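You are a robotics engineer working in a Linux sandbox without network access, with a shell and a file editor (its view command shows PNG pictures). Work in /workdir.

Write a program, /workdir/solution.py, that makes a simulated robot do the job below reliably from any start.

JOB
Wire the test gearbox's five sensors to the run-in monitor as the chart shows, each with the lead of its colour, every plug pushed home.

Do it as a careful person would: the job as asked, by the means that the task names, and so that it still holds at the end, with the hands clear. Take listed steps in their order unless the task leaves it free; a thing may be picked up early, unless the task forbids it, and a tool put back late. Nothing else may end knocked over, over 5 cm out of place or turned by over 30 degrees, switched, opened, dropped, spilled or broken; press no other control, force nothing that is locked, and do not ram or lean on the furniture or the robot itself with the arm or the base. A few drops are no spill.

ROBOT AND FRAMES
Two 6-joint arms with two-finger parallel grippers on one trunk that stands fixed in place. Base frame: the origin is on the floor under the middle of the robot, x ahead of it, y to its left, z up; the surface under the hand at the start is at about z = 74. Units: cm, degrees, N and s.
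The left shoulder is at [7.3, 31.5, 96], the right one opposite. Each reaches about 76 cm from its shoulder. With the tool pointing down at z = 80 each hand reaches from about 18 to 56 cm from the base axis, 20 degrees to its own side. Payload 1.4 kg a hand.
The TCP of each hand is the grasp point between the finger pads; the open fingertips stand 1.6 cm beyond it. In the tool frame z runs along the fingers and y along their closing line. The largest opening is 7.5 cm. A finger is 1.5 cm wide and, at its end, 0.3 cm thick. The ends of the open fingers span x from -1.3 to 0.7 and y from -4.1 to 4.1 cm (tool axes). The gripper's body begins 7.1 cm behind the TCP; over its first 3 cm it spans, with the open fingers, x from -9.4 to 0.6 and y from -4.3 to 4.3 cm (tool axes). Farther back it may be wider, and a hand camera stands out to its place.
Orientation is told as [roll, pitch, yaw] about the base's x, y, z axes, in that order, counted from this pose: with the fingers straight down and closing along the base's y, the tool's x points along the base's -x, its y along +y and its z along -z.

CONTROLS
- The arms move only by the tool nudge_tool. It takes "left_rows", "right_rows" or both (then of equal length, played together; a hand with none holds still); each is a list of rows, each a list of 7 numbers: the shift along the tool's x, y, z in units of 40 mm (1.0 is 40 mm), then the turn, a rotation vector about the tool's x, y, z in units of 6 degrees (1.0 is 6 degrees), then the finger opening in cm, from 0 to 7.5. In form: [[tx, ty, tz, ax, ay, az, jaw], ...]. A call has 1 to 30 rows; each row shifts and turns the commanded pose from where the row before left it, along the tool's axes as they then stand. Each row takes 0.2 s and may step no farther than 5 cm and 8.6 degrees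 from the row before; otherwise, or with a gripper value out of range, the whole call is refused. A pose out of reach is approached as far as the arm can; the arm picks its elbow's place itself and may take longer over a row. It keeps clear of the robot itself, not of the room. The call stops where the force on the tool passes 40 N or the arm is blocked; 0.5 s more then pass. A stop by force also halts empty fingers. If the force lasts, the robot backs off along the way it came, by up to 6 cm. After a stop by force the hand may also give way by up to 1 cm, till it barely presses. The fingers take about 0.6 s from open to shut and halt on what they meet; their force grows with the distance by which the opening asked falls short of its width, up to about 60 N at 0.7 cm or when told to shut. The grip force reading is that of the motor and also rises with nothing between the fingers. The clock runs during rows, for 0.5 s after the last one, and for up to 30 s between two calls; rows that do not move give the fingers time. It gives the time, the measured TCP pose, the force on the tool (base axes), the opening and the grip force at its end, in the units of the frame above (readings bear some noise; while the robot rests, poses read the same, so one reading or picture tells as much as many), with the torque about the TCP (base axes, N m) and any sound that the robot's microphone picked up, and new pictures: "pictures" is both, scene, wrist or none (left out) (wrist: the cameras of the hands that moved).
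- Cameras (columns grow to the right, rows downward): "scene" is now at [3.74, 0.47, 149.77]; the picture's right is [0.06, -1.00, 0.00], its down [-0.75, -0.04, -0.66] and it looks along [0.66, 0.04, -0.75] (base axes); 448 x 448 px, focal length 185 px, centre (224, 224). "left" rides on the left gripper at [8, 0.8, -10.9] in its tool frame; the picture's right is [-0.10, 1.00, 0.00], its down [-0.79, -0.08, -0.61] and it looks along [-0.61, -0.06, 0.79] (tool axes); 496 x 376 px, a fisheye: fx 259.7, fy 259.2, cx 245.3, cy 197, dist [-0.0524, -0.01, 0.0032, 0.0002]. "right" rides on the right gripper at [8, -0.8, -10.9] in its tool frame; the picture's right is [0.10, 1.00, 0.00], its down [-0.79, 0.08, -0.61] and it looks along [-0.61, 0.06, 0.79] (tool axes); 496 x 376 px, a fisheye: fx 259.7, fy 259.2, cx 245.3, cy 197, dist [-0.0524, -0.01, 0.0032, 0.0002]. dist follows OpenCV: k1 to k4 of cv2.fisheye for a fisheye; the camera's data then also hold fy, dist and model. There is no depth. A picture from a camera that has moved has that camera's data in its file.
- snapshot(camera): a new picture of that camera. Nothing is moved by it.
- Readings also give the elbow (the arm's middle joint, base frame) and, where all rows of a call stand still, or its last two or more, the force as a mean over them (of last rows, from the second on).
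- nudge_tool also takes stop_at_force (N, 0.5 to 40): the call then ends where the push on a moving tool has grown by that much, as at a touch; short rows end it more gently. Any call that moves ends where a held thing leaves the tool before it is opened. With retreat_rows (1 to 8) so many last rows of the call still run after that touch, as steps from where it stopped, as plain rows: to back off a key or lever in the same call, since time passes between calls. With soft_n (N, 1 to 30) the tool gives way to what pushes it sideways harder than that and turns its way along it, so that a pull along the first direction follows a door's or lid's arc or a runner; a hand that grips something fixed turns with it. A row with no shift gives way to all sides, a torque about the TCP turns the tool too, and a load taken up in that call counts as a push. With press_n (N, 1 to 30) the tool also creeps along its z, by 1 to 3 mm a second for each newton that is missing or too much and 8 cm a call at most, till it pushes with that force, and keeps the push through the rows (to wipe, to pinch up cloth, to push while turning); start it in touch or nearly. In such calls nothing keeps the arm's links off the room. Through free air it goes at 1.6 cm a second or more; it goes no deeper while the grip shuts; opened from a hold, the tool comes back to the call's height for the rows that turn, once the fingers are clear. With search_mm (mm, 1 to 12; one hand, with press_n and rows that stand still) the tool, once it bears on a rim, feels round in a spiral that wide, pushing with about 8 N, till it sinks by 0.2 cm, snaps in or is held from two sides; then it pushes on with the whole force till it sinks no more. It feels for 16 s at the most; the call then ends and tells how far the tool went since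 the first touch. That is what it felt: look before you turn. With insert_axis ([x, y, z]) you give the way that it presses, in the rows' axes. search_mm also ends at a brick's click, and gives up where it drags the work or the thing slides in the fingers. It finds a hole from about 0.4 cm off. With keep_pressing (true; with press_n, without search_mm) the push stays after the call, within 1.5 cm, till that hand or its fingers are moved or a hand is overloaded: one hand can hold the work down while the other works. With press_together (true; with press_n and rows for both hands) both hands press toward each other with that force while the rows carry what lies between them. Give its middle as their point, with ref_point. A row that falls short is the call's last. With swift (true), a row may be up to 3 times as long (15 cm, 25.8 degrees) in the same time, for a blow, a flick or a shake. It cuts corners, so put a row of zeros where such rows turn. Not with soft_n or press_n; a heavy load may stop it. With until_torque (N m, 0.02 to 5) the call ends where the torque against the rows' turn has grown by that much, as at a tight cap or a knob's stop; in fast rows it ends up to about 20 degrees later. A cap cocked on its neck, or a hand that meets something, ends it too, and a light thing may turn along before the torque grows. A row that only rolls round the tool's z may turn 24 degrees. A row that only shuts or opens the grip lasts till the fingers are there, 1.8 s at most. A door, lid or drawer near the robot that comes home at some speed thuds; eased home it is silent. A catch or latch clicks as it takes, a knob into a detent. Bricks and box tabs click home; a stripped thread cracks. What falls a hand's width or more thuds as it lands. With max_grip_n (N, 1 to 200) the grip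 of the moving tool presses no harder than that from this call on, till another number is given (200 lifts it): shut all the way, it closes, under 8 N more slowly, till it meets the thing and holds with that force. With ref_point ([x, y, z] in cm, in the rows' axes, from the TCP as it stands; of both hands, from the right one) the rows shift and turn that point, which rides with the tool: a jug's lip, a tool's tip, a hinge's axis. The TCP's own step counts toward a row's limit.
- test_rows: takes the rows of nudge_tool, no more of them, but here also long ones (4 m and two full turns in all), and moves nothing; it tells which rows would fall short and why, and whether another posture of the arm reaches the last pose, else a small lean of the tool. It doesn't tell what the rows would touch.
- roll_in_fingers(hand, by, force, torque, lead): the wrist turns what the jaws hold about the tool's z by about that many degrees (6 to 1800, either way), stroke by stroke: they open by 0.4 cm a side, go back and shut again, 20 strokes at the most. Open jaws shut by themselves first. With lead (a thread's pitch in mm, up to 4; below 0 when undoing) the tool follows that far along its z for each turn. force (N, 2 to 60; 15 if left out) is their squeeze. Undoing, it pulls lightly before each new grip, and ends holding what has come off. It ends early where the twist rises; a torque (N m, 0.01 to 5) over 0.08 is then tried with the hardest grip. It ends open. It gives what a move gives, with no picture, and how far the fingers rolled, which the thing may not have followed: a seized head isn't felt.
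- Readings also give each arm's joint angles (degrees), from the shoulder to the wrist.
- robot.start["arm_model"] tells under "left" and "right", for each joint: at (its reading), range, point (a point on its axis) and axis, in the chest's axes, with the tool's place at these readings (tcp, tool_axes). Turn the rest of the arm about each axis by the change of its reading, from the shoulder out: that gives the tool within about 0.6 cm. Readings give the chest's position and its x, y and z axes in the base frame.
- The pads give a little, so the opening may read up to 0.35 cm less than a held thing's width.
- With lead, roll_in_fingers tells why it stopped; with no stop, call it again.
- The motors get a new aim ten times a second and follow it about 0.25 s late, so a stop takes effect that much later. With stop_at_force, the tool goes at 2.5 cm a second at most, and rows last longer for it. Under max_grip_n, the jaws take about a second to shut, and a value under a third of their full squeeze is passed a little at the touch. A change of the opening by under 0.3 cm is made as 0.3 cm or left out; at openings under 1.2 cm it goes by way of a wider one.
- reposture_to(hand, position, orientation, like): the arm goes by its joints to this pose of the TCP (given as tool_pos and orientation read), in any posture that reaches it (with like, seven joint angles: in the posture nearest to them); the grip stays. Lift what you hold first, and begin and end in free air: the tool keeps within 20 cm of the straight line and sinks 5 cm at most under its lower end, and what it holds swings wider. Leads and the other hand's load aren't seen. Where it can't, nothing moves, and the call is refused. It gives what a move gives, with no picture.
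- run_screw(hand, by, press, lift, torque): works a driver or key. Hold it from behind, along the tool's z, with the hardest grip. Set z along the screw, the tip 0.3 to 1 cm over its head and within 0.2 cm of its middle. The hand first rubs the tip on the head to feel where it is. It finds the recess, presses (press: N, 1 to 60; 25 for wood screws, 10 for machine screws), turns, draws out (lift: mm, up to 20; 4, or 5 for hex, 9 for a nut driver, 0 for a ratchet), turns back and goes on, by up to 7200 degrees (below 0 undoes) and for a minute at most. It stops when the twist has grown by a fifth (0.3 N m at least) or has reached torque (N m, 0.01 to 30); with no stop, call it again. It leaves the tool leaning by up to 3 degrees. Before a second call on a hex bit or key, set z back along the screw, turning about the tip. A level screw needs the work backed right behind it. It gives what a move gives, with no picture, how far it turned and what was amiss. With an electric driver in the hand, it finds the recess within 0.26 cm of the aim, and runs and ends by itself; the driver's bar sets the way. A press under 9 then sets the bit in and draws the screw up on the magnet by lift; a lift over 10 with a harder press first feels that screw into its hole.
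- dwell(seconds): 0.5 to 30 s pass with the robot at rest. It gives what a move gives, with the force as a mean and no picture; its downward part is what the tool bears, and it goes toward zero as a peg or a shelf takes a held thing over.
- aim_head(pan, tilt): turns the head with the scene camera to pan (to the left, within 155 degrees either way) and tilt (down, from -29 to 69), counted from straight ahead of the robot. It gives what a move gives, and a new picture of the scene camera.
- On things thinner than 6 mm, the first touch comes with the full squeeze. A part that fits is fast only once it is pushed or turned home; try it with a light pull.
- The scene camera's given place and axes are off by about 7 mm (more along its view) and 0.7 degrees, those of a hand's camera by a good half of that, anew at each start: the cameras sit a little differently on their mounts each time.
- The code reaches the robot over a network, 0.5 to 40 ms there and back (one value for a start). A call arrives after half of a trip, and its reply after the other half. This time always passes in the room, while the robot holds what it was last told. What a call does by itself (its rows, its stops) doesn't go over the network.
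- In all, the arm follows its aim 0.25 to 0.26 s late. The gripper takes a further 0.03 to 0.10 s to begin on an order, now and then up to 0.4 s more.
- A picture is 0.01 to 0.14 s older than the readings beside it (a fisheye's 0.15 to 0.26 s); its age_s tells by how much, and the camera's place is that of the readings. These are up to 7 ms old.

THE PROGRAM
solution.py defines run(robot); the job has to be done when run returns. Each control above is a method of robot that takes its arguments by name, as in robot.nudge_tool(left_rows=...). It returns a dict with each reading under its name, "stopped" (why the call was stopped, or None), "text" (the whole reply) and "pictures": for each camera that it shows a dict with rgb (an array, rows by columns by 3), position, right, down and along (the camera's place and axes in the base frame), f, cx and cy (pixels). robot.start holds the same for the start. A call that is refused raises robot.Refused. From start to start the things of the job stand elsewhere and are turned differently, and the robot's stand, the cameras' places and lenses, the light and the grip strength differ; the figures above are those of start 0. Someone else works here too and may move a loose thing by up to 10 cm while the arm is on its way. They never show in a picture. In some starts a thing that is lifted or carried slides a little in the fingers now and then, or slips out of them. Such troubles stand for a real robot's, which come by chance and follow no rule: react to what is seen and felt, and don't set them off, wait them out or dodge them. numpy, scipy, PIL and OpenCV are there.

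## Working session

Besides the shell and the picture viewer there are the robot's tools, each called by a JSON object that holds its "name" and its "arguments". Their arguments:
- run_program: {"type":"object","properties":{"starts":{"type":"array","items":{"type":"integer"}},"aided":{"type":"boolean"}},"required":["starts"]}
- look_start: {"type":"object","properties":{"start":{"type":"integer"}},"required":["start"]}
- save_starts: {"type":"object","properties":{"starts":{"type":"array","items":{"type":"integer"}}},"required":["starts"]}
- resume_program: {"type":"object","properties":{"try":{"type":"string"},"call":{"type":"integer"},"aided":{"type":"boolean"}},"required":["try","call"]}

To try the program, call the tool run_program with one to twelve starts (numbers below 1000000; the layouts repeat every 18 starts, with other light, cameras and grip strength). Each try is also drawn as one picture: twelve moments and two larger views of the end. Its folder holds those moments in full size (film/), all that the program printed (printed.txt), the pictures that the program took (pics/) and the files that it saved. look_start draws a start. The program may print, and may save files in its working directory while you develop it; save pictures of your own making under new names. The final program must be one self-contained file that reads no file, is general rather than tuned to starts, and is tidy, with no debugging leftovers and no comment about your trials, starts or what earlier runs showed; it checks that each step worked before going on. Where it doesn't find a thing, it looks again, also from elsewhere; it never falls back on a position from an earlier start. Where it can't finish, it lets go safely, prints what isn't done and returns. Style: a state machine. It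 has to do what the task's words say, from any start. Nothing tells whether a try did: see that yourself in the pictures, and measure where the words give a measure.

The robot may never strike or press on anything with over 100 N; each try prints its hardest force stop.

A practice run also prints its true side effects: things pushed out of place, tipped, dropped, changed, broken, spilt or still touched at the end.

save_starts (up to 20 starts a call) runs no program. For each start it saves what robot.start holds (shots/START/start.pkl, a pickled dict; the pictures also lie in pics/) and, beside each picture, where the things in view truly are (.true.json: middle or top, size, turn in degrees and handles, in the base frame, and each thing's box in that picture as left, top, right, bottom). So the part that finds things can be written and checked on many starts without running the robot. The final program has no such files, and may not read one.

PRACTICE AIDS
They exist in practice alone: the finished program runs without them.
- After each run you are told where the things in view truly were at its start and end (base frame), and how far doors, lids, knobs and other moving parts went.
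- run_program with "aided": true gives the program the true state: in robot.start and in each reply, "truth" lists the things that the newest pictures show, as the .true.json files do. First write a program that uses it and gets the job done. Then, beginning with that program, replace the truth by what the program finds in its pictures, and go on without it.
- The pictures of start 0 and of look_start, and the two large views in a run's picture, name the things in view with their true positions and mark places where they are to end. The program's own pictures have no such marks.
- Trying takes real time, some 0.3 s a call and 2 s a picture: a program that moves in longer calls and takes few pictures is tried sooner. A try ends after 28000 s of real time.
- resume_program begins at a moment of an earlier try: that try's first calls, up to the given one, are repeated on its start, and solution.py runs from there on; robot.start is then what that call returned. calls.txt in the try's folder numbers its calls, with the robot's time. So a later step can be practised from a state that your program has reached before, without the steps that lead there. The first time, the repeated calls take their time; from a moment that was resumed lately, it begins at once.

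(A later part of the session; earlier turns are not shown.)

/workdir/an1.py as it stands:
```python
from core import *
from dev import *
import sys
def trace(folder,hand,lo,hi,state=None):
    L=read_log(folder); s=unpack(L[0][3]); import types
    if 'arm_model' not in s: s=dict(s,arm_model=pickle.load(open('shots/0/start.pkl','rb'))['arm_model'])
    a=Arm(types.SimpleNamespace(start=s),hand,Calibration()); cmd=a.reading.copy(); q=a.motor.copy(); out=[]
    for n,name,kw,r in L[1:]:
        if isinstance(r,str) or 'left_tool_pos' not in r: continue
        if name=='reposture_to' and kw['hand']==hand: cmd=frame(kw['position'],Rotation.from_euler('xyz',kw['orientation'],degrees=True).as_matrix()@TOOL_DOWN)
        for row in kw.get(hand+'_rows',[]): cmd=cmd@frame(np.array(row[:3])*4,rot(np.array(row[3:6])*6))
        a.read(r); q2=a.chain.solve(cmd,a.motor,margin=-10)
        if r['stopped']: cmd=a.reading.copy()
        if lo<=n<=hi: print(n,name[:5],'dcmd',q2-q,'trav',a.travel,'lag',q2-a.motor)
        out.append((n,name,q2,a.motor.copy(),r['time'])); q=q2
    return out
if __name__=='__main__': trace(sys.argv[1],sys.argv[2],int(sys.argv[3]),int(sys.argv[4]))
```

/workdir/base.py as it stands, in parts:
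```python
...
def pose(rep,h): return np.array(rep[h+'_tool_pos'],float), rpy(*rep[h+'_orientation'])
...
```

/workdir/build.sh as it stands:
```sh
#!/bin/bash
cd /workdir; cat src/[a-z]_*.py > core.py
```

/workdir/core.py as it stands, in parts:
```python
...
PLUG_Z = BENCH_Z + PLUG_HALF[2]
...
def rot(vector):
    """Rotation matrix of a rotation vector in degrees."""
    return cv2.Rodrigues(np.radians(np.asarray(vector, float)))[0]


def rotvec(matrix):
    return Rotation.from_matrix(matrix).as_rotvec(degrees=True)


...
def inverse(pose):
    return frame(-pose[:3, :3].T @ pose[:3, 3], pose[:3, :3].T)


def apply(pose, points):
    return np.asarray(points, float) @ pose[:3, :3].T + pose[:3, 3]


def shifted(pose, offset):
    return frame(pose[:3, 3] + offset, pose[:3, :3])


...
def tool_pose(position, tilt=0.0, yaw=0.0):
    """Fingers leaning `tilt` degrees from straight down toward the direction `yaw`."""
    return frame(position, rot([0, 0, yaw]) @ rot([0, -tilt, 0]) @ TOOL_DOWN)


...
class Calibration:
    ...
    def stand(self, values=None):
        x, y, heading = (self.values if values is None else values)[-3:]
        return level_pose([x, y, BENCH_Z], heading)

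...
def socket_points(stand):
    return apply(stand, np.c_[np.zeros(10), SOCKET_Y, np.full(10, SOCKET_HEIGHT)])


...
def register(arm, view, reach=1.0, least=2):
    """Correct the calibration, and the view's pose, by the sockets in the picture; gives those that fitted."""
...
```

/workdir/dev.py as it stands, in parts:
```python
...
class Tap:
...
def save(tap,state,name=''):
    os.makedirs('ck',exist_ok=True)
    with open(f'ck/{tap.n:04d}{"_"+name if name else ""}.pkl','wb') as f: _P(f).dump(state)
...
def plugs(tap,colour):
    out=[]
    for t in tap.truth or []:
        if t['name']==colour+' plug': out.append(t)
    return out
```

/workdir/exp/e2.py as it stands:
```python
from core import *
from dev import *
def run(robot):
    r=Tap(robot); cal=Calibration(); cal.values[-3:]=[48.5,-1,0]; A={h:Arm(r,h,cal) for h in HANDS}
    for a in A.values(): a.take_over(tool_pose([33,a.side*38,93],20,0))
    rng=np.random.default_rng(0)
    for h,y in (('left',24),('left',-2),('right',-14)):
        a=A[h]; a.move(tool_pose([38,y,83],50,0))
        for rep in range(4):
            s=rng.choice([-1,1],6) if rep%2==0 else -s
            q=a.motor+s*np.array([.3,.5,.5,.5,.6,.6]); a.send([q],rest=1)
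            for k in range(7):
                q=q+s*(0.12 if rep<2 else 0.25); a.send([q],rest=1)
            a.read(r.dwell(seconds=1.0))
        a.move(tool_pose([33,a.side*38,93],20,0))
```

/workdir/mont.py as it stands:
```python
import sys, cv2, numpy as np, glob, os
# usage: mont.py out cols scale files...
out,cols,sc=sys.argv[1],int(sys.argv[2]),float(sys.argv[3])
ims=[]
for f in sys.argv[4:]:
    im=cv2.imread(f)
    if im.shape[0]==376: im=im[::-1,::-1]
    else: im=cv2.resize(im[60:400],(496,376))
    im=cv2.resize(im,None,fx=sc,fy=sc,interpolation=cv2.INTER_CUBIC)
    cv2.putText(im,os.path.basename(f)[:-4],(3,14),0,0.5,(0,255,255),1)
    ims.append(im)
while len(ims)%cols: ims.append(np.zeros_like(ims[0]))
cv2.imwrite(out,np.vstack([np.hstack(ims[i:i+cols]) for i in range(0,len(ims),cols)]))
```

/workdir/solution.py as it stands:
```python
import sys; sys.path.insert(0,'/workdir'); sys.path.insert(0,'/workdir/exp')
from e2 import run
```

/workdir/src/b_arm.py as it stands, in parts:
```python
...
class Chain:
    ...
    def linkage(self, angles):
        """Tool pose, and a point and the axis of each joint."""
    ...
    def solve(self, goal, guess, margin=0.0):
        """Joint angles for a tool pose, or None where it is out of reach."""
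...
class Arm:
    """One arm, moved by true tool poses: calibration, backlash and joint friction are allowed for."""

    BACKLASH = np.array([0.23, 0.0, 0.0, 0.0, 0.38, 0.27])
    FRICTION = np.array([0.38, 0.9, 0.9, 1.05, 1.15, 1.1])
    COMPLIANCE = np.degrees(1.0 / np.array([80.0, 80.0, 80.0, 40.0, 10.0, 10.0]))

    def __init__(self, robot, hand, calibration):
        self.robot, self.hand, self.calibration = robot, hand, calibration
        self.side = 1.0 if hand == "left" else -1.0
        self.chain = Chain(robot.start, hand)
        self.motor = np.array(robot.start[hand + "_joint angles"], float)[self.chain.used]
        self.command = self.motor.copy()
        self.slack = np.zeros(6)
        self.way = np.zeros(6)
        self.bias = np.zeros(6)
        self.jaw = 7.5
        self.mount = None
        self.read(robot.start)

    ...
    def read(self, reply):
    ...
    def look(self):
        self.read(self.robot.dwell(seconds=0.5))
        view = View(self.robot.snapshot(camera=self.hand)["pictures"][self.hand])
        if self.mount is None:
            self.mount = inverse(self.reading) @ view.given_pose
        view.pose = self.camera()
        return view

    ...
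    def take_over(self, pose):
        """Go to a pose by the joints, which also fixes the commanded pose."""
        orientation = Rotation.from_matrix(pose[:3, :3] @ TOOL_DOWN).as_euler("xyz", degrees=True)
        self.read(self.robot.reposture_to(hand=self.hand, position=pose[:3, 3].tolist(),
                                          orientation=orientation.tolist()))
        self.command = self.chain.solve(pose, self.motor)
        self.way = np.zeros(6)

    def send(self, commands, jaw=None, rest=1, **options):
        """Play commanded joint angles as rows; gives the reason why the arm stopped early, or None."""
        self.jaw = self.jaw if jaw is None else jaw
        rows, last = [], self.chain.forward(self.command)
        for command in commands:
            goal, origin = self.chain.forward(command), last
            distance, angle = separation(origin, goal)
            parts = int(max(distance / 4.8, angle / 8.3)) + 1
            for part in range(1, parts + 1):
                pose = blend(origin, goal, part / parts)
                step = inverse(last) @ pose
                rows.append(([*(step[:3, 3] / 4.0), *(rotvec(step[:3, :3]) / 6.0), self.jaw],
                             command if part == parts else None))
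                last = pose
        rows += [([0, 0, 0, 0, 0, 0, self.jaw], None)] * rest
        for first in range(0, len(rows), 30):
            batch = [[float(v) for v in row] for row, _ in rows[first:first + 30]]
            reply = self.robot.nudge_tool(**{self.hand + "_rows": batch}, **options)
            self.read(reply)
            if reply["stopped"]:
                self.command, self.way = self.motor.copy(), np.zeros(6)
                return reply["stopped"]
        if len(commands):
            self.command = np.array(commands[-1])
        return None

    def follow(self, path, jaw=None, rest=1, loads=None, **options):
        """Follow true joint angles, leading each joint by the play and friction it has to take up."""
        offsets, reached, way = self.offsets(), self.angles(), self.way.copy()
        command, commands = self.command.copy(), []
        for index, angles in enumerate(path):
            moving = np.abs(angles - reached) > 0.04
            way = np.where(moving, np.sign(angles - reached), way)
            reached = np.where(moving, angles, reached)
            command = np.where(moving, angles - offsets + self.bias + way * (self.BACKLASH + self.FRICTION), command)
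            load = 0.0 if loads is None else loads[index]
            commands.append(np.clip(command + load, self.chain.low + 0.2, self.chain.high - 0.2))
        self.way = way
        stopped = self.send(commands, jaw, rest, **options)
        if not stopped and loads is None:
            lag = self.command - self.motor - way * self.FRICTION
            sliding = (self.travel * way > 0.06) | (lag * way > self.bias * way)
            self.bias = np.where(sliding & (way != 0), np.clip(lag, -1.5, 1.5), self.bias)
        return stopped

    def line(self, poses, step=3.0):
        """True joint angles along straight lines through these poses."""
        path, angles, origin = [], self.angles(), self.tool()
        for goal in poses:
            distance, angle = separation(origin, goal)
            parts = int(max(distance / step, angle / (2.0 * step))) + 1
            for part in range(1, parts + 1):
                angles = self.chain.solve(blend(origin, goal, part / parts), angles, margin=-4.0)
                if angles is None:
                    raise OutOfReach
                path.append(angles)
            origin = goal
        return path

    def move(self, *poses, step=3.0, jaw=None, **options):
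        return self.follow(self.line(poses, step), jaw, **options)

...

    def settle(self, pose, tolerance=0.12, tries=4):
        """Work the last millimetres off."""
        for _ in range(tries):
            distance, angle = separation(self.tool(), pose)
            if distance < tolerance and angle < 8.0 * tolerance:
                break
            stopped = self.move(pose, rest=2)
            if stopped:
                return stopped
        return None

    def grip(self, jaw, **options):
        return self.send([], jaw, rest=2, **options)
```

```bash
cd /workdir; cat > an2.py <<'E'
from an1 import *
import matplotlib
E
python3 -c "import matplotlib" ; python3 an1.py runs/008_start0 left 3 40 | cut -c1-150
```

```text
3 nudge dcmd [ 33.27   6.19  38.21 -73.4   19.    27.75] trav [ 32.88   5.71  38.22 -72.25  17.35  27.48] lag [ 0.49  0.45  0.92 -2.03  1.19  1.29]
4 nudge dcmd [-0.19  0.05 -0.42  1.53 -1.79 -1.89] trav [ 0.   -0.04  0.02 -0.8   0.06  0.13] lag [ 0.3   0.54  0.48  0.3  -0.66 -0.73]
5 nudge dcmd [ 0.12  0.12  0.12 -0.12 -0.12 -0.12] trav [ 0.05  0.    0.01 -0.   -0.06 -0.02] lag [ 0.37  0.66  0.59  0.18 -0.73 -0.83]
6 nudge dcmd [ 0.12  0.12  0.12 -0.12 -0.12 -0.12] trav [ 0.15  0.33  0.02 -0.01 -0.02  0.02] lag [ 0.34  0.45  0.7   0.07 -0.83 -0.98]
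7 nudge dcmd [ 0.12  0.12  0.12 -0.12 -0.12 -0.12] trav [-0.   -0.02  0.04 -0.03 -0.62 -0.4 ] lag [ 0.46  0.59  0.77 -0.02 -0.33 -0.7 ]
8 nudge dcmd [ 0.12  0.12  0.12 -0.12 -0.12 -0.12] trav [ 0.07 -0.    0.16  0.04  0.03  0.01] lag [ 0.51  0.71  0.73 -0.18 -0.47 -0.82]
9 nudge dcmd [ 0.12  0.12  0.12 -0.12 -0.12 -0.12] trav [0.36 0.12 0.1  0.   0.09 0.01] lag [ 0.27  0.71  0.75 -0.3  -0.68 -0.96]
10 nudge dcmd [ 0.12  0.12  0.12 -0.12 -0.12 -0.12] trav [ 0.02  0.08  0.13 -0.   -0.26 -0.05] lag [ 0.37  0.75  0.74 -0.42 -0.54 -1.03]
11 nudge dcmd [ 0.12  0.12  0.12 -0.12 -0.12 -0.12] trav [ 0.14  0.22  0.22 -0.    0.04  0.02] lag [ 0.36  0.65  0.65 -0.53 -0.7  -1.17]
12 dwell dcmd [ 0.  0.  0. -0.  0.  0.] trav [ 0.02 -0.01  0.07 -0.03 -0.02 -0.03] lag [ 0.34  0.66  0.58 -0.5  -0.68 -1.14]
13 nudge dcmd [-0.64 -1.16 -1.08  1.    1.28  1.74] trav [-0.24 -0.09  0.04  0.04  0.16  0.1 ] lag [-0.06 -0.41 -0.54  0.46  0.44  0.5 ]
14 nudge dcmd [-0.12 -0.12 -0.12  0.12  0.12  0.12] trav [-0.11  0.01 -0.05 -0.    0.03  0.03] lag [-0.07 -0.54 -0.61  0.58  0.53  0.59]
15 nudge dcmd [-0.12 -0.12 -0.12  0.12  0.12  0.12] trav [-0.05 -0.01 -0.02  0.   -0.03 -0.02] lag [-0.14 -0.65 -0.71  0.7   0.68  0.73]
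16 nudge dcmd [-0.12 -0.12 -0.12  0.12  0.12  0.12] trav [-0.   -0.   -0.01  0.    0.08  0.03] lag [-0.25 -0.77 -0.82  0.82  0.72  0.81]
17 nudge dcmd [-0.12 -0.12 -0.12  0.12  0.12  0.12] trav [-0.01 -0.03 -0.05  0.08  0.   -0.01] lag [-0.36 -0.86 -0.9   0.86  0.83  0.94]
18 nudge dcmd [-0.12 -0.12 -0.12  0.12  0.12  0.12] trav [-0.03 -0.04 -0.04  0.25  0.02  0.29] lag [-0.45 -0.95 -0.98  0.73  0.93  0.77]
19 nudge dcmd [-0.12 -0.12 -0.12  0.12  0.12  0.12] trav [-0.11 -0.05 -0.2   0.15  0.1   0.1 ] lag [-0.46 -1.02 -0.9   0.7   0.95  0.79]
20 nudge dcmd [-0.12 -0.12 -0.12  0.12  0.12  0.12] trav [-0.33 -0.04 -0.04  0.01 -0.03 -0.01] lag [-0.25 -1.1  -0.98  0.81  1.1   0.92]
21 dwell dcmd [ 0.  0. -0.  0.  0.  0.] trav [ 0.01 -0.04 -0.01  0.02  0.11  0.12] lag [-0.25 -1.06 -0.97  0.78  0.99  0.8 ]
22 nudge dcmd [-0.05  0.56  0.47 -0.28 -0.39 -0.2 ] trav [ 0.01 -0.02 -0.01  0.17 -0.03 -0.02] lag [-0.31 -0.48 -0.49  0.33  0.63  0.62]
23 nudge dcmd [-0.25 -0.25 -0.25  0.25  0.25  0.25] trav [-0.41  0.02 -0.01 -0.    0.02  0.03] lag [-0.15 -0.75 -0.73  0.58  0.86  0.83]
24 nudge dcmd [-0.25 -0.25 -0.25  0.25  0.25  0.25] trav [-0.02 -0.19 -0.04  0.01  0.21  0.29] lag [-0.38 -0.81 -0.94  0.83  0.9   0.8 ]
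25 nudge dcmd [-0.25 -0.25 -0.25  0.25  0.25  0.25] trav [-0.19 -0.11 -0.02  0.    0.06  0.07] lag [-0.44 -0.95 -1.18  1.07  1.08  0.98]
26 nudge dcmd [-0.25 -0.25 -0.25  0.25  0.25  0.25] trav [-0.09 -0.2  -0.5   0.39  0.49  0.49] lag [-0.6  -1.   -0.93  0.93  0.84  0.74]
27 nudge dcmd [-0.25 -0.25 -0.25  0.25  0.25  0.25] trav [-0.24 -0.14 -0.2   0.1   0.34  0.31] lag [-0.61 -1.11 -0.98  1.08  0.75  0.69]
28 nudge dcmd [-0.25 -0.25 -0.25  0.25  0.25  0.25] trav [-0.37 -0.36 -0.1   0.22  0.08  0.06] lag [-0.49 -1.   -1.13  1.11  0.92  0.88]
29 nudge dcmd [-0.25 -0.25 -0.25  0.25  0.25  0.25] trav [-0.09 -0.18 -0.42  0.39  0.5   0.54] lag [-0.65 -1.07 -0.96  0.97  0.67  0.59]
30 dwell dcmd [ 0.  0. -0. -0.  0.  0.] trav [-0.02  0.   -0.07  0.1   0.02  0.03] lag [-0.63 -1.07 -0.88  0.86  0.65  0.56]
31 nudge dcmd [ 0.93  1.57  1.38 -1.36 -1.25 -1.16] trav [ 0.21  0.14  0.08 -0.2  -0.22 -0.11] lag [ 0.09  0.36  0.42 -0.3  -0.38 -0.49]
32 nudge dcmd [ 0.25  0.25  0.25 -0.25 -0.25 -0.25] trav [ 0.17  0.1   0.02 -0.1   0.1  -0.01] lag [ 0.17  0.5   0.65 -0.46 -0.73 -0.73]
33 nudge dcmd [ 0.25  0.25  0.25 -0.25 -0.25 -0.25] trav [ 0.12  0.15  0.02 -0.02 -0.1  -0.01] lag [ 0.3   0.61  0.88 -0.69 -0.88 -0.97]
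34 nudge dcmd [ 0.25  0.25  0.25 -0.25 -0.25 -0.25] trav [ 0.09  0.02  0.58 -0.08 -0.26 -0.29] lag [ 0.46  0.84  0.55 -0.86 -0.88 -0.94]
35 nudge dcmd [ 0.25  0.25  0.25 -0.25 -0.25 -0.25] trav [ 0.3   0.44  0.   -0.12 -0.12 -0.2 ] lag [ 0.41  0.65  0.8  -0.99 -1.01 -0.99]
36 nudge dcmd [ 0.25  0.25  0.25 -0.25 -0.25 -0.25] trav [ 0.57  0.08  0.18 -0.02  0.03 -0.07] lag [ 0.09  0.82  0.86 -1.22 -1.28 -1.17]
37 nudge dcmd [ 0.25  0.25  0.25 -0.25 -0.25 -0.25] trav [ 0.02  0.33  0.51 -0.58 -0.62 -0.43] lag [ 0.31  0.74  0.6  -0.89 -0.91 -0.99]
38 nudge dcmd [ 0.25  0.25  0.25 -0.25 -0.25 -0.25] trav [ 0.03  0.3   0.27 -0.53 -0.43 -0.39] lag [ 0.53  0.69  0.57 -0.61 -0.74 -0.85]
39 dwell dcmd [ 0.  0.  0. -0.  0.  0.] trav [ 0.01  0.01  0.01  0.03 -0.01  0.01] lag [ 0.52  0.68  0.56 -0.64 -0.73 -0.86]
40 nudge dcmd [-33.83  -8.07 -38.04  72.58 -18.35 -27.41] trav [-33.29  -8.04 -36.74  70.77 -18.33 -27.51] lag [-0.02  0.64 -0.73  1.16 -0.74 -0.77]Traceback (most recent call last):
  File "<string>", line 1, in <module>
    import matplotlib
ModuleNotFoundError: No module named 'matplotlib'
```

```bash
cd /workdir; python3 - <<'E'
s=open('src/b_arm.py').read()
s=s.replace("FRICTION = np.array([0.38, 0.9, 0.9, 1.05, 1.15, 1.1])","FRICTION = np.array([0.36, 0.85, 0.8, 0.8, 0.82, 0.85])")
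s=s.replace("        self.bias = np.zeros(6)\n","")
s=s.replace("        self.way = np.zeros(6)\n        self.jaw","        self.jaw")
s=s.replace("        self.command = self.chain.solve(pose, self.motor)\n        self.way = np.zeros(6)\n","        self.command = self.chain.solve(pose, self.motor)\n")
s=s.replace("self.command, self.way = self.motor.copy(), np.zeros(6)","self.command = self.motor.copy()")
a=s.index("    def follow("); b=s.index("    def line(")
s=s[:a]+'''    def follow(self, path, jaw=None, rest=2, loads=None, **options):
        """Follow true joint angles, leading each joint by the play and friction it has to take up."""
        offsets, reached = self.offsets(), self.angles()
        command, commands = self.command.copy(), []
        for index, angles in enumerate(path):
            moving = np.abs(angles - reached) > 0.1
            lead = np.sign(angles - reached) * (self.BACKLASH + self.FRICTION)
            reached = np.where(moving, angles, reached)
            command = np.where(moving, angles - offsets + lead, command)
            load = 0.0 if loads is None else loads[index]
            commands.append(np.clip(command + load, self.chain.low + 0.2, self.chain.high - 0.2))
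        return self.send(commands, jaw, rest, **options)

'''+s[b:]
a=s.index("    def settle("); b=s.index("    def grip(")
s=s[:a]+'''    def settle(self, pose, point=(0, 0, 0), slack=(0.1, 0.1, 0.1), lean=2.0, tries=6):
        """Bring a point of the tool to within `slack` (cm, base axes) of its place at this pose.

        The joints stick and slip, so each correction uses as few and as short levers as will do.
        """
        weight = 1.0 / np.r_[slack, lean, lean, lean]
        for _ in range(tries):
            tool, points, axes = self.chain.linkage(self.angles())
            spot = apply(tool, point)
            error = weight * np.r_[apply(pose, point) - spot, rotvec(pose[:3, :3] @ tool[:3, :3].T)]
            if np.abs(error).max() < 1.0:
                break
            slope = weight[:, None] * np.vstack([np.radians(np.cross(axes, spot - points)).T, axes.T])
            options = []
            for chosen in itertools.product((0.0, 1.0), repeat=6):
                part = slope * chosen
                step = np.linalg.solve(part.T @ part + 0.01 * np.eye(6), part.T @ error)
                options.append((np.sum((error - part @ step) ** 2) + np.sum((0.17 * part) ** 2), step))
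            step = min(options[1:], key=lambda option: option[0])[1]
            way = np.sign(step) * (np.abs(step) > 0.03)
            aim = self.motor - self.slack + step + way * (self.BACKLASH + self.FRICTION)
            aim = np.where((aim - self.command) * way < 0.15, self.command + 0.15 * way, aim)
            eased = self.motor + np.clip(self.command - self.motor, -0.6 * self.FRICTION, 0.6 * self.FRICTION)
            stopped = self.send([np.where(way != 0, aim, eased)], rest=2)
            if stopped:
                return stopped
        return None

'''+s[b:]
open('src/b_arm.py','w').write(s)
E
./build.sh; ls runs/007_start0/ck
cat >> dev.py <<'E'
def show(tag,a,goal=None):
    t=a.tool(); s=f'{a.robot.n} {tag} pos {t[:3,3]} w {a.width} F {a.force}'
    from core import rotvec
    if goal is not None: s+=f' err {t[:3,3]-goal[:3,3]} {rotvec(t[:3,:3]@goal[:3,:3].T)}'
    print(s)
def tr(tap,colour): print('   ',[(t['centre'],t['yaw']-90,t.get('tilt')) for t in plugs(tap,colour)])
E
cat > exp/e3.py <<'E'
from core import *
from dev import *
def run(robot):
    r=Tap(robot,69); A=load('/workdir/runs/007_start0/ck/0069.pkl',r); a=A['left']; b=A['right']
    r.aim_head(pan=25,tilt=55)
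    b.move(tool_pose([30,-10,92],45,40),tool_pose([30,0,88],55,75))
    for z in (88,96,106,116):
        g=tool_pose([38,34,z],10,-10); a.move(g); a.settle(g); show('up',a,g); b.look(); r.snapshot(camera='scene'); tr(r,'green')
    b.move(tool_pose([30,-15,92],45,40),tool_pose([30,-25,88],55,70))
    for p,y in (([37,26,100],40),([37,14,88],70),([37,4,77],75)):
        g=tool_pose(p,0,y); a.move(g); a.settle(g); show('down',a,g); b.look(); r.snapshot(camera='scene'); tr(r,'green')
    g=tool_pose([37,4,76.1],0,75); a.move(g); a.grip(3.5); a.move(shifted(g,[0,0,8])); a.look();r.snapshot(camera='scene'); tr(r,'green')
    save(r,A)
E
sed -i 's/from e[0-9]* /from e3 /' solution.py
```

```text
0040.pkl
0069.pkl
0084.pkl
```

{"name": "resume_program", "arguments": {"try": "007_start0", "call": 69, "aided": true}}

```text
start 0: the program crashed; ended at 96 s after 21 calls; force stops 0; side effects: rig green lead b is still touched; picture: runs/009_start0/film.png
truly, at the start (base frame, cm): yellow lead middle [55.6, -32.2, 74.3]; yellow plug middle [37.6, -28.8, 74.7], turned -81.0 degrees; yellow plug middle [38.4, -33.5, 74.7], turned -81.0 degrees; red lead middle [65.4, 47.9, 74.3]; red plug middle [47.8, 51.6, 74.7], turned -94.0 degrees; red plug middle [47.4, 46.8, 74.7], turned -94.0 degrees; blue lead middle [52.2, -49.5, 74.3]; blue plug middle [35.9, -41.8, 74.7], turned -108.0 degrees; blue plug middle [34.4, -46.4, 74.7], turned -108.0 degrees; green lead middle [52.2, 36.1, 74.3]; green plug middle [35.5, 40.1, 74.7], turned -109.0 degrees; green plug middle [33.9, 35.6, 74.7], turned -109.0 degrees; white lead middle [54.3, 56.7, 74.3]; white plug middle [36.5, 59.9, 74.7], turned -92.0 degrees; white plug middle [36.3, 55.1, 74.7], turned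 -92.0 degrees
truly, at the end (base frame, cm): yellow lead middle [55.6, -32.2, 74.3]; yellow plug middle [37.6, -28.8, 74.7], turned -81.0 degrees; yellow plug middle [38.4, -33.5, 74.7], turned -81.0 degrees; red lead middle [65.4, 47.9, 74.3]; red plug middle [47.8, 51.6, 74.7], turned -94.0 degrees; red plug middle [47.4, 46.8, 74.7], turned -94.0 degrees; blue lead middle [52.2, -49.5, 74.3]; blue plug middle [35.9, -41.8, 74.7], turned -108.0 degrees; blue plug middle [34.4, -46.4, 74.7], turned -108.0 degrees; green lead middle [50.9, 34.3, 88.0]; green plug middle [35.4, 40.2, 74.7], turned -117.0 degrees; green plug middle [36.2, 34.3, 104.6], turned -99.0 degrees; white lead middle [54.3, 56.7, 74.3]; white plug middle [36.5, 59.9, 74.7], turned -92.0 degrees; white plug middle [36.3, 55.1, 74.7], turned -92.0 degrees
73 up pos [37.91 33.97 87.9 ] w 1.4 F [ 0.8 -0.4 -0.9] err [-0.09 -0.03 -0.1 ] [0.19 0.35 0.01]
    [([35.5, 40.1, 74.7], -199.0, 90), ([36.0, 34.4, 86.4], -188.0, 82)]
82 up pos [38.06 34.04 95.94] w 1.4 F [ 0.3 -0.3 -0.4] err [ 0.06  0.04 -0.06] [ 0.27 -0.1  -0.39]
    [([35.5, 40.1, 74.7], -199.0, 90), ([36.2, 34.4, 94.5], -189.0, 82)]
87 up pos [ 38.04  33.98 106.03] w 1.4 F [-2.3 -1.3 -3.6] err [ 0.04 -0.02  0.03] [ 0.05 -0.22 -0.26]
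    [([35.4, 40.2, 74.7], -207.0, 90), ([36.2, 34.3, 104.6], -189.0, 81)]
Traceback (most recent call last):
  File "/workdir/exp/e3.py", line 8, in run
    g=tool_pose([38,34,z],10,-10); a.move(g); a.settle(g); show('up',a,g); b.look(); r.snapshot(camera='scene'); tr(r,'green')
                                   ~~~~~~^^^
  File "/workdir/core.py", line 414, in move
    return self.follow(self.line(poses, step), jaw, **options)
                       ~~~~~~~~~^^^^^^^^^^^^^
  File "/workdir/core.py", line 408, in line
    raise OutOfReach
core.OutOfReach
```

```bash
cd /workdir; python3 mont.py v/m.png 3 1.0 $(ls runs/009_start0/pics/*right.png | tail -3) $(ls runs/009_start0/pics/*scene.png | tail -3)
```

```text
(no output)
```

View /workdir/v/m.png

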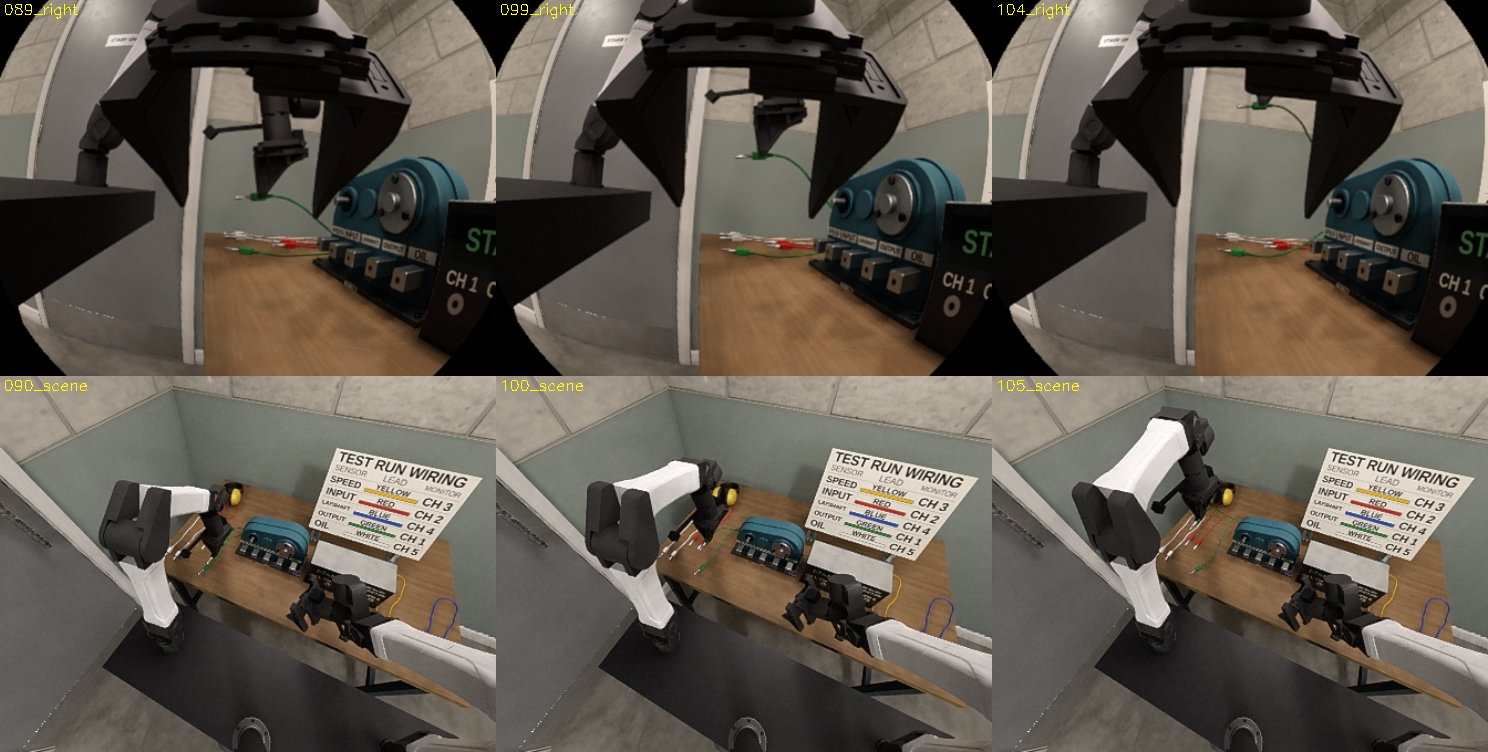

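```bash
cd /workdir; cat > exp/e3.py <<'E'
from core import *
from dev import *
def run(robot):
    r=Tap(robot,69); A=load('/workdir/runs/007_start0/ck/0069.pkl',r); a=A['left']; b=A['right']
    r.aim_head(pan=15,tilt=55)
    b.move(tool_pose([30,-25,100],30,40),tool_pose([34,-14,98],40,80))
    for p,y in (([38,34,90],0),([37,26,90],40),([37,14,86],70),([37,4,77],75)):
        g=tool_pose(p,0,y); a.move(g); show('down',a,g); b.look(); r.snapshot(camera='scene'); tr(r,'green')
    g=tool_pose([37,4,76.1],0,75); a.move(g); a.grip(3.5); a.move(shifted(g,[0,0,8])); a.look(); b.look(); r.snapshot(camera='scene'); tr(r,'green')
    save(r,A)
E
```

```text
(no output)
```

{"name": "resume_program", "arguments": {"try": "007_start0", "call": 69, "aided": true}}

```text
start 0: the program ran to its end; ended at 98 s after 26 calls; force stops 0; side effects: none; picture: runs/010_start0/film.png
truly, at the start (base frame, cm): yellow lead middle [55.6, -32.2, 74.3]; yellow plug middle [37.6, -28.8, 74.7], turned -81.0 degrees; yellow plug middle [38.4, -33.5, 74.7], turned -81.0 degrees; red lead middle [65.4, 47.9, 74.3]; red plug middle [47.8, 51.6, 74.7], turned -94.0 degrees; red plug middle [47.4, 46.8, 74.7], turned -94.0 degrees; blue lead middle [52.2, -49.5, 74.3]; blue plug middle [35.9, -41.8, 74.7], turned -108.0 degrees; blue plug middle [34.4, -46.4, 74.7], turned -108.0 degrees; green lead middle [52.2, 36.1, 74.3]; green plug middle [35.5, 40.1, 74.7], turned -109.0 degrees; green plug middle [33.9, 35.6, 74.7], turned -109.0 degrees; white lead middle [54.3, 56.7, 74.3]; white plug middle [36.5, 59.9, 74.7], turned -92.0 degrees; white plug middle [36.3, 55.1, 74.7], turned -92.0 degrees
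truly, at the end (base frame, cm): yellow lead middle [55.6, -32.2, 74.3]; yellow plug middle [37.6, -28.8, 74.7], turned -81.0 degrees; yellow plug middle [38.4, -33.5, 74.7], turned -81.0 degrees; blue lead middle [52.2, -49.5, 74.3]; blue plug middle [35.9, -41.8, 74.7], turned -108.0 degrees; blue plug middle [34.4, -46.4, 74.7], turned -108.0 degrees; green lead middle [30.4, 22.9, 65.5]; green plug middle [37.6, 1.7, 74.7], turned -80.0 degrees
72 down pos [37.78 33.89 89.73] w 1.4 F [ 0.2 -0.2 -1. ] err [-0.22 -0.11 -0.27] [-0.19  0.78 -0.12]
    [([35.5, 40.1, 74.7], -199.0, 90), ([35.7, 34.1, 88.6], -178.0, 92)]
76 down pos [37.17 26.17 89.59] w 1.4 F [ 3.3 -0.1  0. ] err [ 0.17  0.17 -0.41] [ 0.05  0.32 -0.22]
    [([35.5, 40.1, 74.7], -199.0, 90), ([35.7, 25.0, 88.4], -138.0, 92)]
80 down pos [36.95 14.21 85.75] w 1.4 F [-0.4  0.5  0.6] err [-0.05  0.21 -0.25] [ 0.28 -0.14 -0.04]
    [([27.7, 42.2, 74.7], -215.0, 90), ([36.4, 12.6, 84.6], -109.0, 91)]
84 down pos [36.86  3.97 77.1 ] w 1.4 F [-1.7  2.   0.4] err [-0.14 -0.03  0.1 ] [ 0.06 -0.21 -0.24]
    [([26.8, 27.5, 38.7], -148.0, 9), ([36.5, 2.3, 75.9], -104.0, 92)]
    [([37.6, 1.7, 74.7], -170.0, 90)]
```

```bash
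cd /workdir; python3 mont.py v/m.png 3 1.0 $(ls runs/010_start0/pics/*right.png | tail -5) $(ls runs/010_start0/pics/*scene.png | tail -1)
```

```text
(no output)
```

View /workdir/v/m.png

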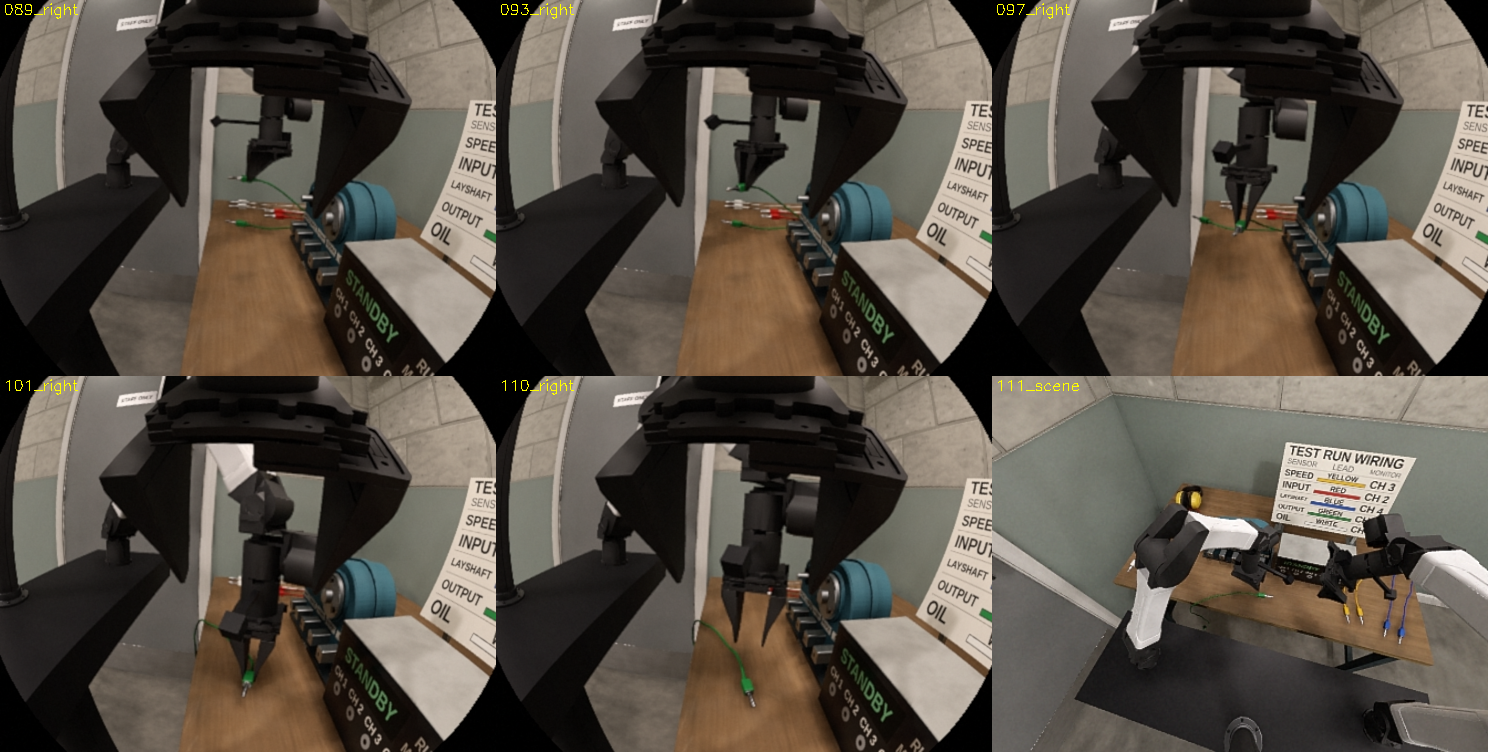

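```bash
cd /workdir; ls runs/010_start0/ck; tail -2 runs/010_start0/calls.txt; cat > exp/e4.py <<'E'
from core import *
from dev import *
def run(robot):
    r=Tap(robot,95); A=load('/workdir/runs/010_start0/ck/0095.pkl',r); a=A['left']; b=A['right']; cal=a.calibration
    h=-80; c=np.array([37.6,1.7,PLUG_Z])-1.6*rot([0,0,h])[:,0]
    g=tool_pose(c-1.1*rot([0,0,h])[:,0]+[0,0,1.1],50,h)
    b.move(tool_pose([36,-22,88],35,80))
    a.move(tool_pose([35,10,90],0,0),tool_pose([36,10,88],50,h),jaw=3.5)
    for d in ([0,4,6],[0,1,2.5],[0,0,0]):
        p=shifted(g,d); print(a.move(p,step=1.5)); a.settle(p); a.look(); show('app',a,p)
    b.look()
    a.grip(0); a.look(); show('grip',a,g); tr(r,'green')
    a.move(shifted(g,[0,0,5]),step=1.5); a.look(); show('lift',a); tr(r,'green'); b.look()
    S=socket_points(cal.stand())[5]; print(S)
    b.move(tool_pose([42,-18,82],45,70))
    for d in (8,4,1):
        p=tool_pose(S+[-5.7-d,0,1.1],50,0); a.move(p); a.settle(p,point=inverse(p)[:3,:3]@[5.7,0,-1.1]); v=a.look(); show('app',a,p); print(register(a,v)); show('app',a,p); tr(r,'green'); print(register(b,b.look()))
    save(r,A)
E
sed -i 's/from e[0-9]* /from e4 /' solution.py
```

```text
0095.pkl
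94 97.6 s snapshot
95 97.6 s snapshot
```

{"name": "resume_program", "arguments": {"try": "010_start0", "call": 95, "aided": true}}

```text
start 0: the program ran to its end; ended at 153 s after 52 calls; force stops 0; side effects: rig green lead b is still touched; picture: runs/011_start0/film.png
truly, at the start (base frame, cm): yellow lead middle [55.6, -32.2, 74.3]; yellow plug middle [37.6, -28.8, 74.7], turned -81.0 degrees; yellow plug middle [38.4, -33.5, 74.7], turned -81.0 degrees; red lead middle [65.4, 47.9, 74.3]; red plug middle [47.8, 51.6, 74.7], turned -94.0 degrees; red plug middle [47.4, 46.8, 74.7], turned -94.0 degrees; blue lead middle [52.2, -49.5, 74.3]; blue plug middle [35.9, -41.8, 74.7], turned -108.0 degrees; blue plug middle [34.4, -46.4, 74.7], turned -108.0 degrees; green lead middle [52.2, 36.1, 74.3]; green plug middle [35.5, 40.1, 74.7], turned -109.0 degrees; green plug middle [33.9, 35.6, 74.7], turned -109.0 degrees; white lead middle [54.3, 56.7, 74.3]; white plug middle [36.5, 59.9, 74.7], turned -92.0 degrees; white plug middle [36.3, 55.1, 74.7], turned -92.0 degrees
truly, at the end (base frame, cm): yellow lead middle [55.6, -32.2, 74.3]; yellow plug middle [37.6, -28.8, 74.7], turned -81.0 degrees; yellow plug middle [38.4, -33.5, 74.7], turned -81.0 degrees; red lead middle [65.4, 47.9, 74.3]; red plug middle [47.8, 51.6, 74.7], turned -94.0 degrees; red plug middle [47.4, 46.8, 74.7], turned -94.0 degrees; blue lead middle [52.2, -49.5, 74.3]; blue plug middle [35.9, -41.8, 74.7], turned -108.0 degrees; blue plug middle [34.4, -46.4, 74.7], turned -108.0 degrees; green lead middle [27.7, -1.1, 59.5]; green plug middle [44.7, -3.1, 78.8], turned 35.0 degrees; white lead middle [54.3, 56.7, 74.3]; white plug middle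 [36.5, 59.9, 74.7], turned -92.0 degrees; white plug middle [36.3, 55.1, 74.7], turned -92.0 degrees
None
104 app pos [37.16  8.3  81.78] w 3.5 F [-0.1 -0.4  0.2] err [ 0.03 -0.06 -0.07] [-0.22  0.07  0.37]
None
109 app pos [37.15  5.44 78.37] w 3.5 F [-1.3  1.  -0.1] err [0.02 0.08 0.02] [-0.3  -0.08  0.05]
None
114 app pos [37.09  4.33 75.9 ] w 3.5 F [-1.3  0.2  1. ] err [-0.04 -0.02  0.05] [-0.67 -0.19 -1.15]
119 grip pos [37.12  4.32 75.91] w 1.37 F [-1.8  0.4  0.4] err [-0.01 -0.04  0.06] [-0.7  -0.16 -1.1 ]
    [([37.5, 1.6, 74.8], -139.0, 89)]
122 lift pos [36.91  4.64 80.26] w 1.37 F [ 0.1 -0.6 -3. ]
    [([37.5, 2.1, 78.9], -148.0, 88)]
[47.86 -3.54 78.8 ]
132 app pos [34.15 -3.53 79.97] w 1.37 F [-0.1  2.2 -0.3] err [-0.01  0.01  0.07] [-0.15 -0.04  0.17]
[9, 8, 7, 6, 5, 4, 3, 2, 1, 0]
132 app pos [34.01 -3.29 79.82] w 1.37 F [-0.1  2.2 -0.3] err [-0.16  0.24 -0.08] [0.14 0.09 0.22]
    [([37.5, -3.0, 78.6], -43.0, 90)]
[]
139 app pos [38.27 -3.56 79.84] w 1.37 F [-1.3  0.3  0.7] err [ 0.11 -0.02 -0.06] [-0.22 -0.08 -0.03]
[5, 6, 4, 7, 3, 8, 2, 9, 1]
139 app pos [38.17 -3.64 79.66] w 1.37 F [-1.3  0.3  0.7] err [ 0.01 -0.1  -0.24] [-0.07  0.21 -0.48]
    [([41.7, -3.3, 78.6], -54.0, 89)]
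[]
145 app pos [41.15 -3.52 79.93] w 1.37 F [-1.6  1.7  0.5] err [-0.01  0.02  0.03] [-0.23  0.5  -0.15]
[6, 7, 8, 4, 9, 3, 2, 1]
145 app pos [41.14 -3.54 79.94] w 1.37 F [-1.6  1.7  0.5] err [-0.03  0.    0.04] [-0.25  0.55 -0.22]
    [([44.6, -3.1, 78.8], -56.0, 89)]
[]
```

```bash
cd /workdir; python3 mont.py v/m.png 4 0.9 $(ls runs/011_start0/pics/*t.png | tail -13 | sed 7d)
```

```text
(no output)
```

View /workdir/v/m.png

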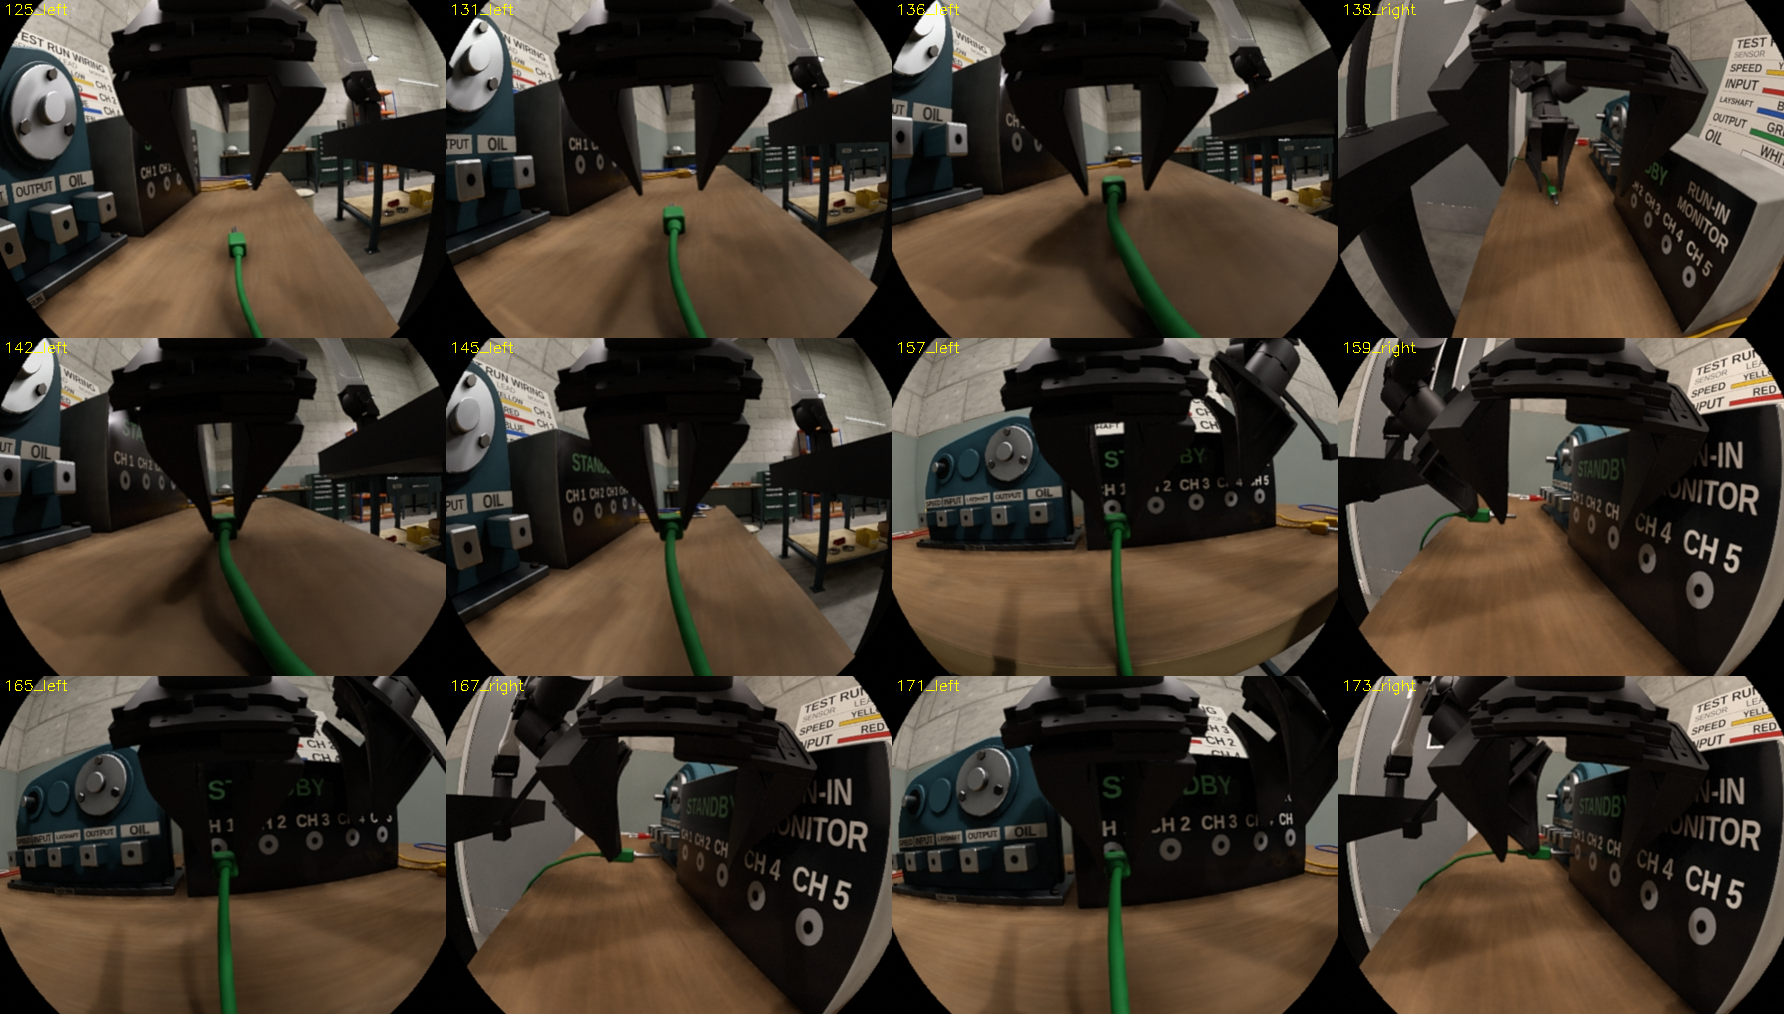

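```bash
cd /workdir; cat > zoom.py <<'E'
import sys,cv2,numpy as np
# zoom.py scale cols file:x:y:half ...   (x,y in the upright picture)
sc=int(sys.argv[1]); cols=int(sys.argv[2]); ims=[]
for s in sys.argv[3:]:
    f,x,y,h=s.split(':'); x,y,h=int(x),int(y),int(h); im=cv2.imread(f)
    if im.shape[0]==376: im=im[::-1,::-1]
    im=cv2.getRectSubPix(np.ascontiguousarray(im),(2*h,2*h),(x-.5,y-.5)); im=(255*(im/255.)**.7).astype(np.uint8)
    ims.append(cv2.resize(im,None,fx=sc,fy=sc,interpolation=cv2.INTER_CUBIC))
while len(ims)%cols: ims.append(np.zeros_like(ims[0]))
cv2.imwrite('v/m.png',np.vstack([np.hstack(ims[i:i+cols]) for i in range(0,len(ims),cols)]))
E
d=runs/011_start0/pics; python3 zoom.py 6 3 $d/136_left.png:250:205:40 $d/145_left.png:250:205:40 $d/157_left.png:250:205:40 $d/171_left.png:250:205:40 $d/173_right.png:230:190:40 $d/167_right.png:220:190:40
```

```text
(no output)
```

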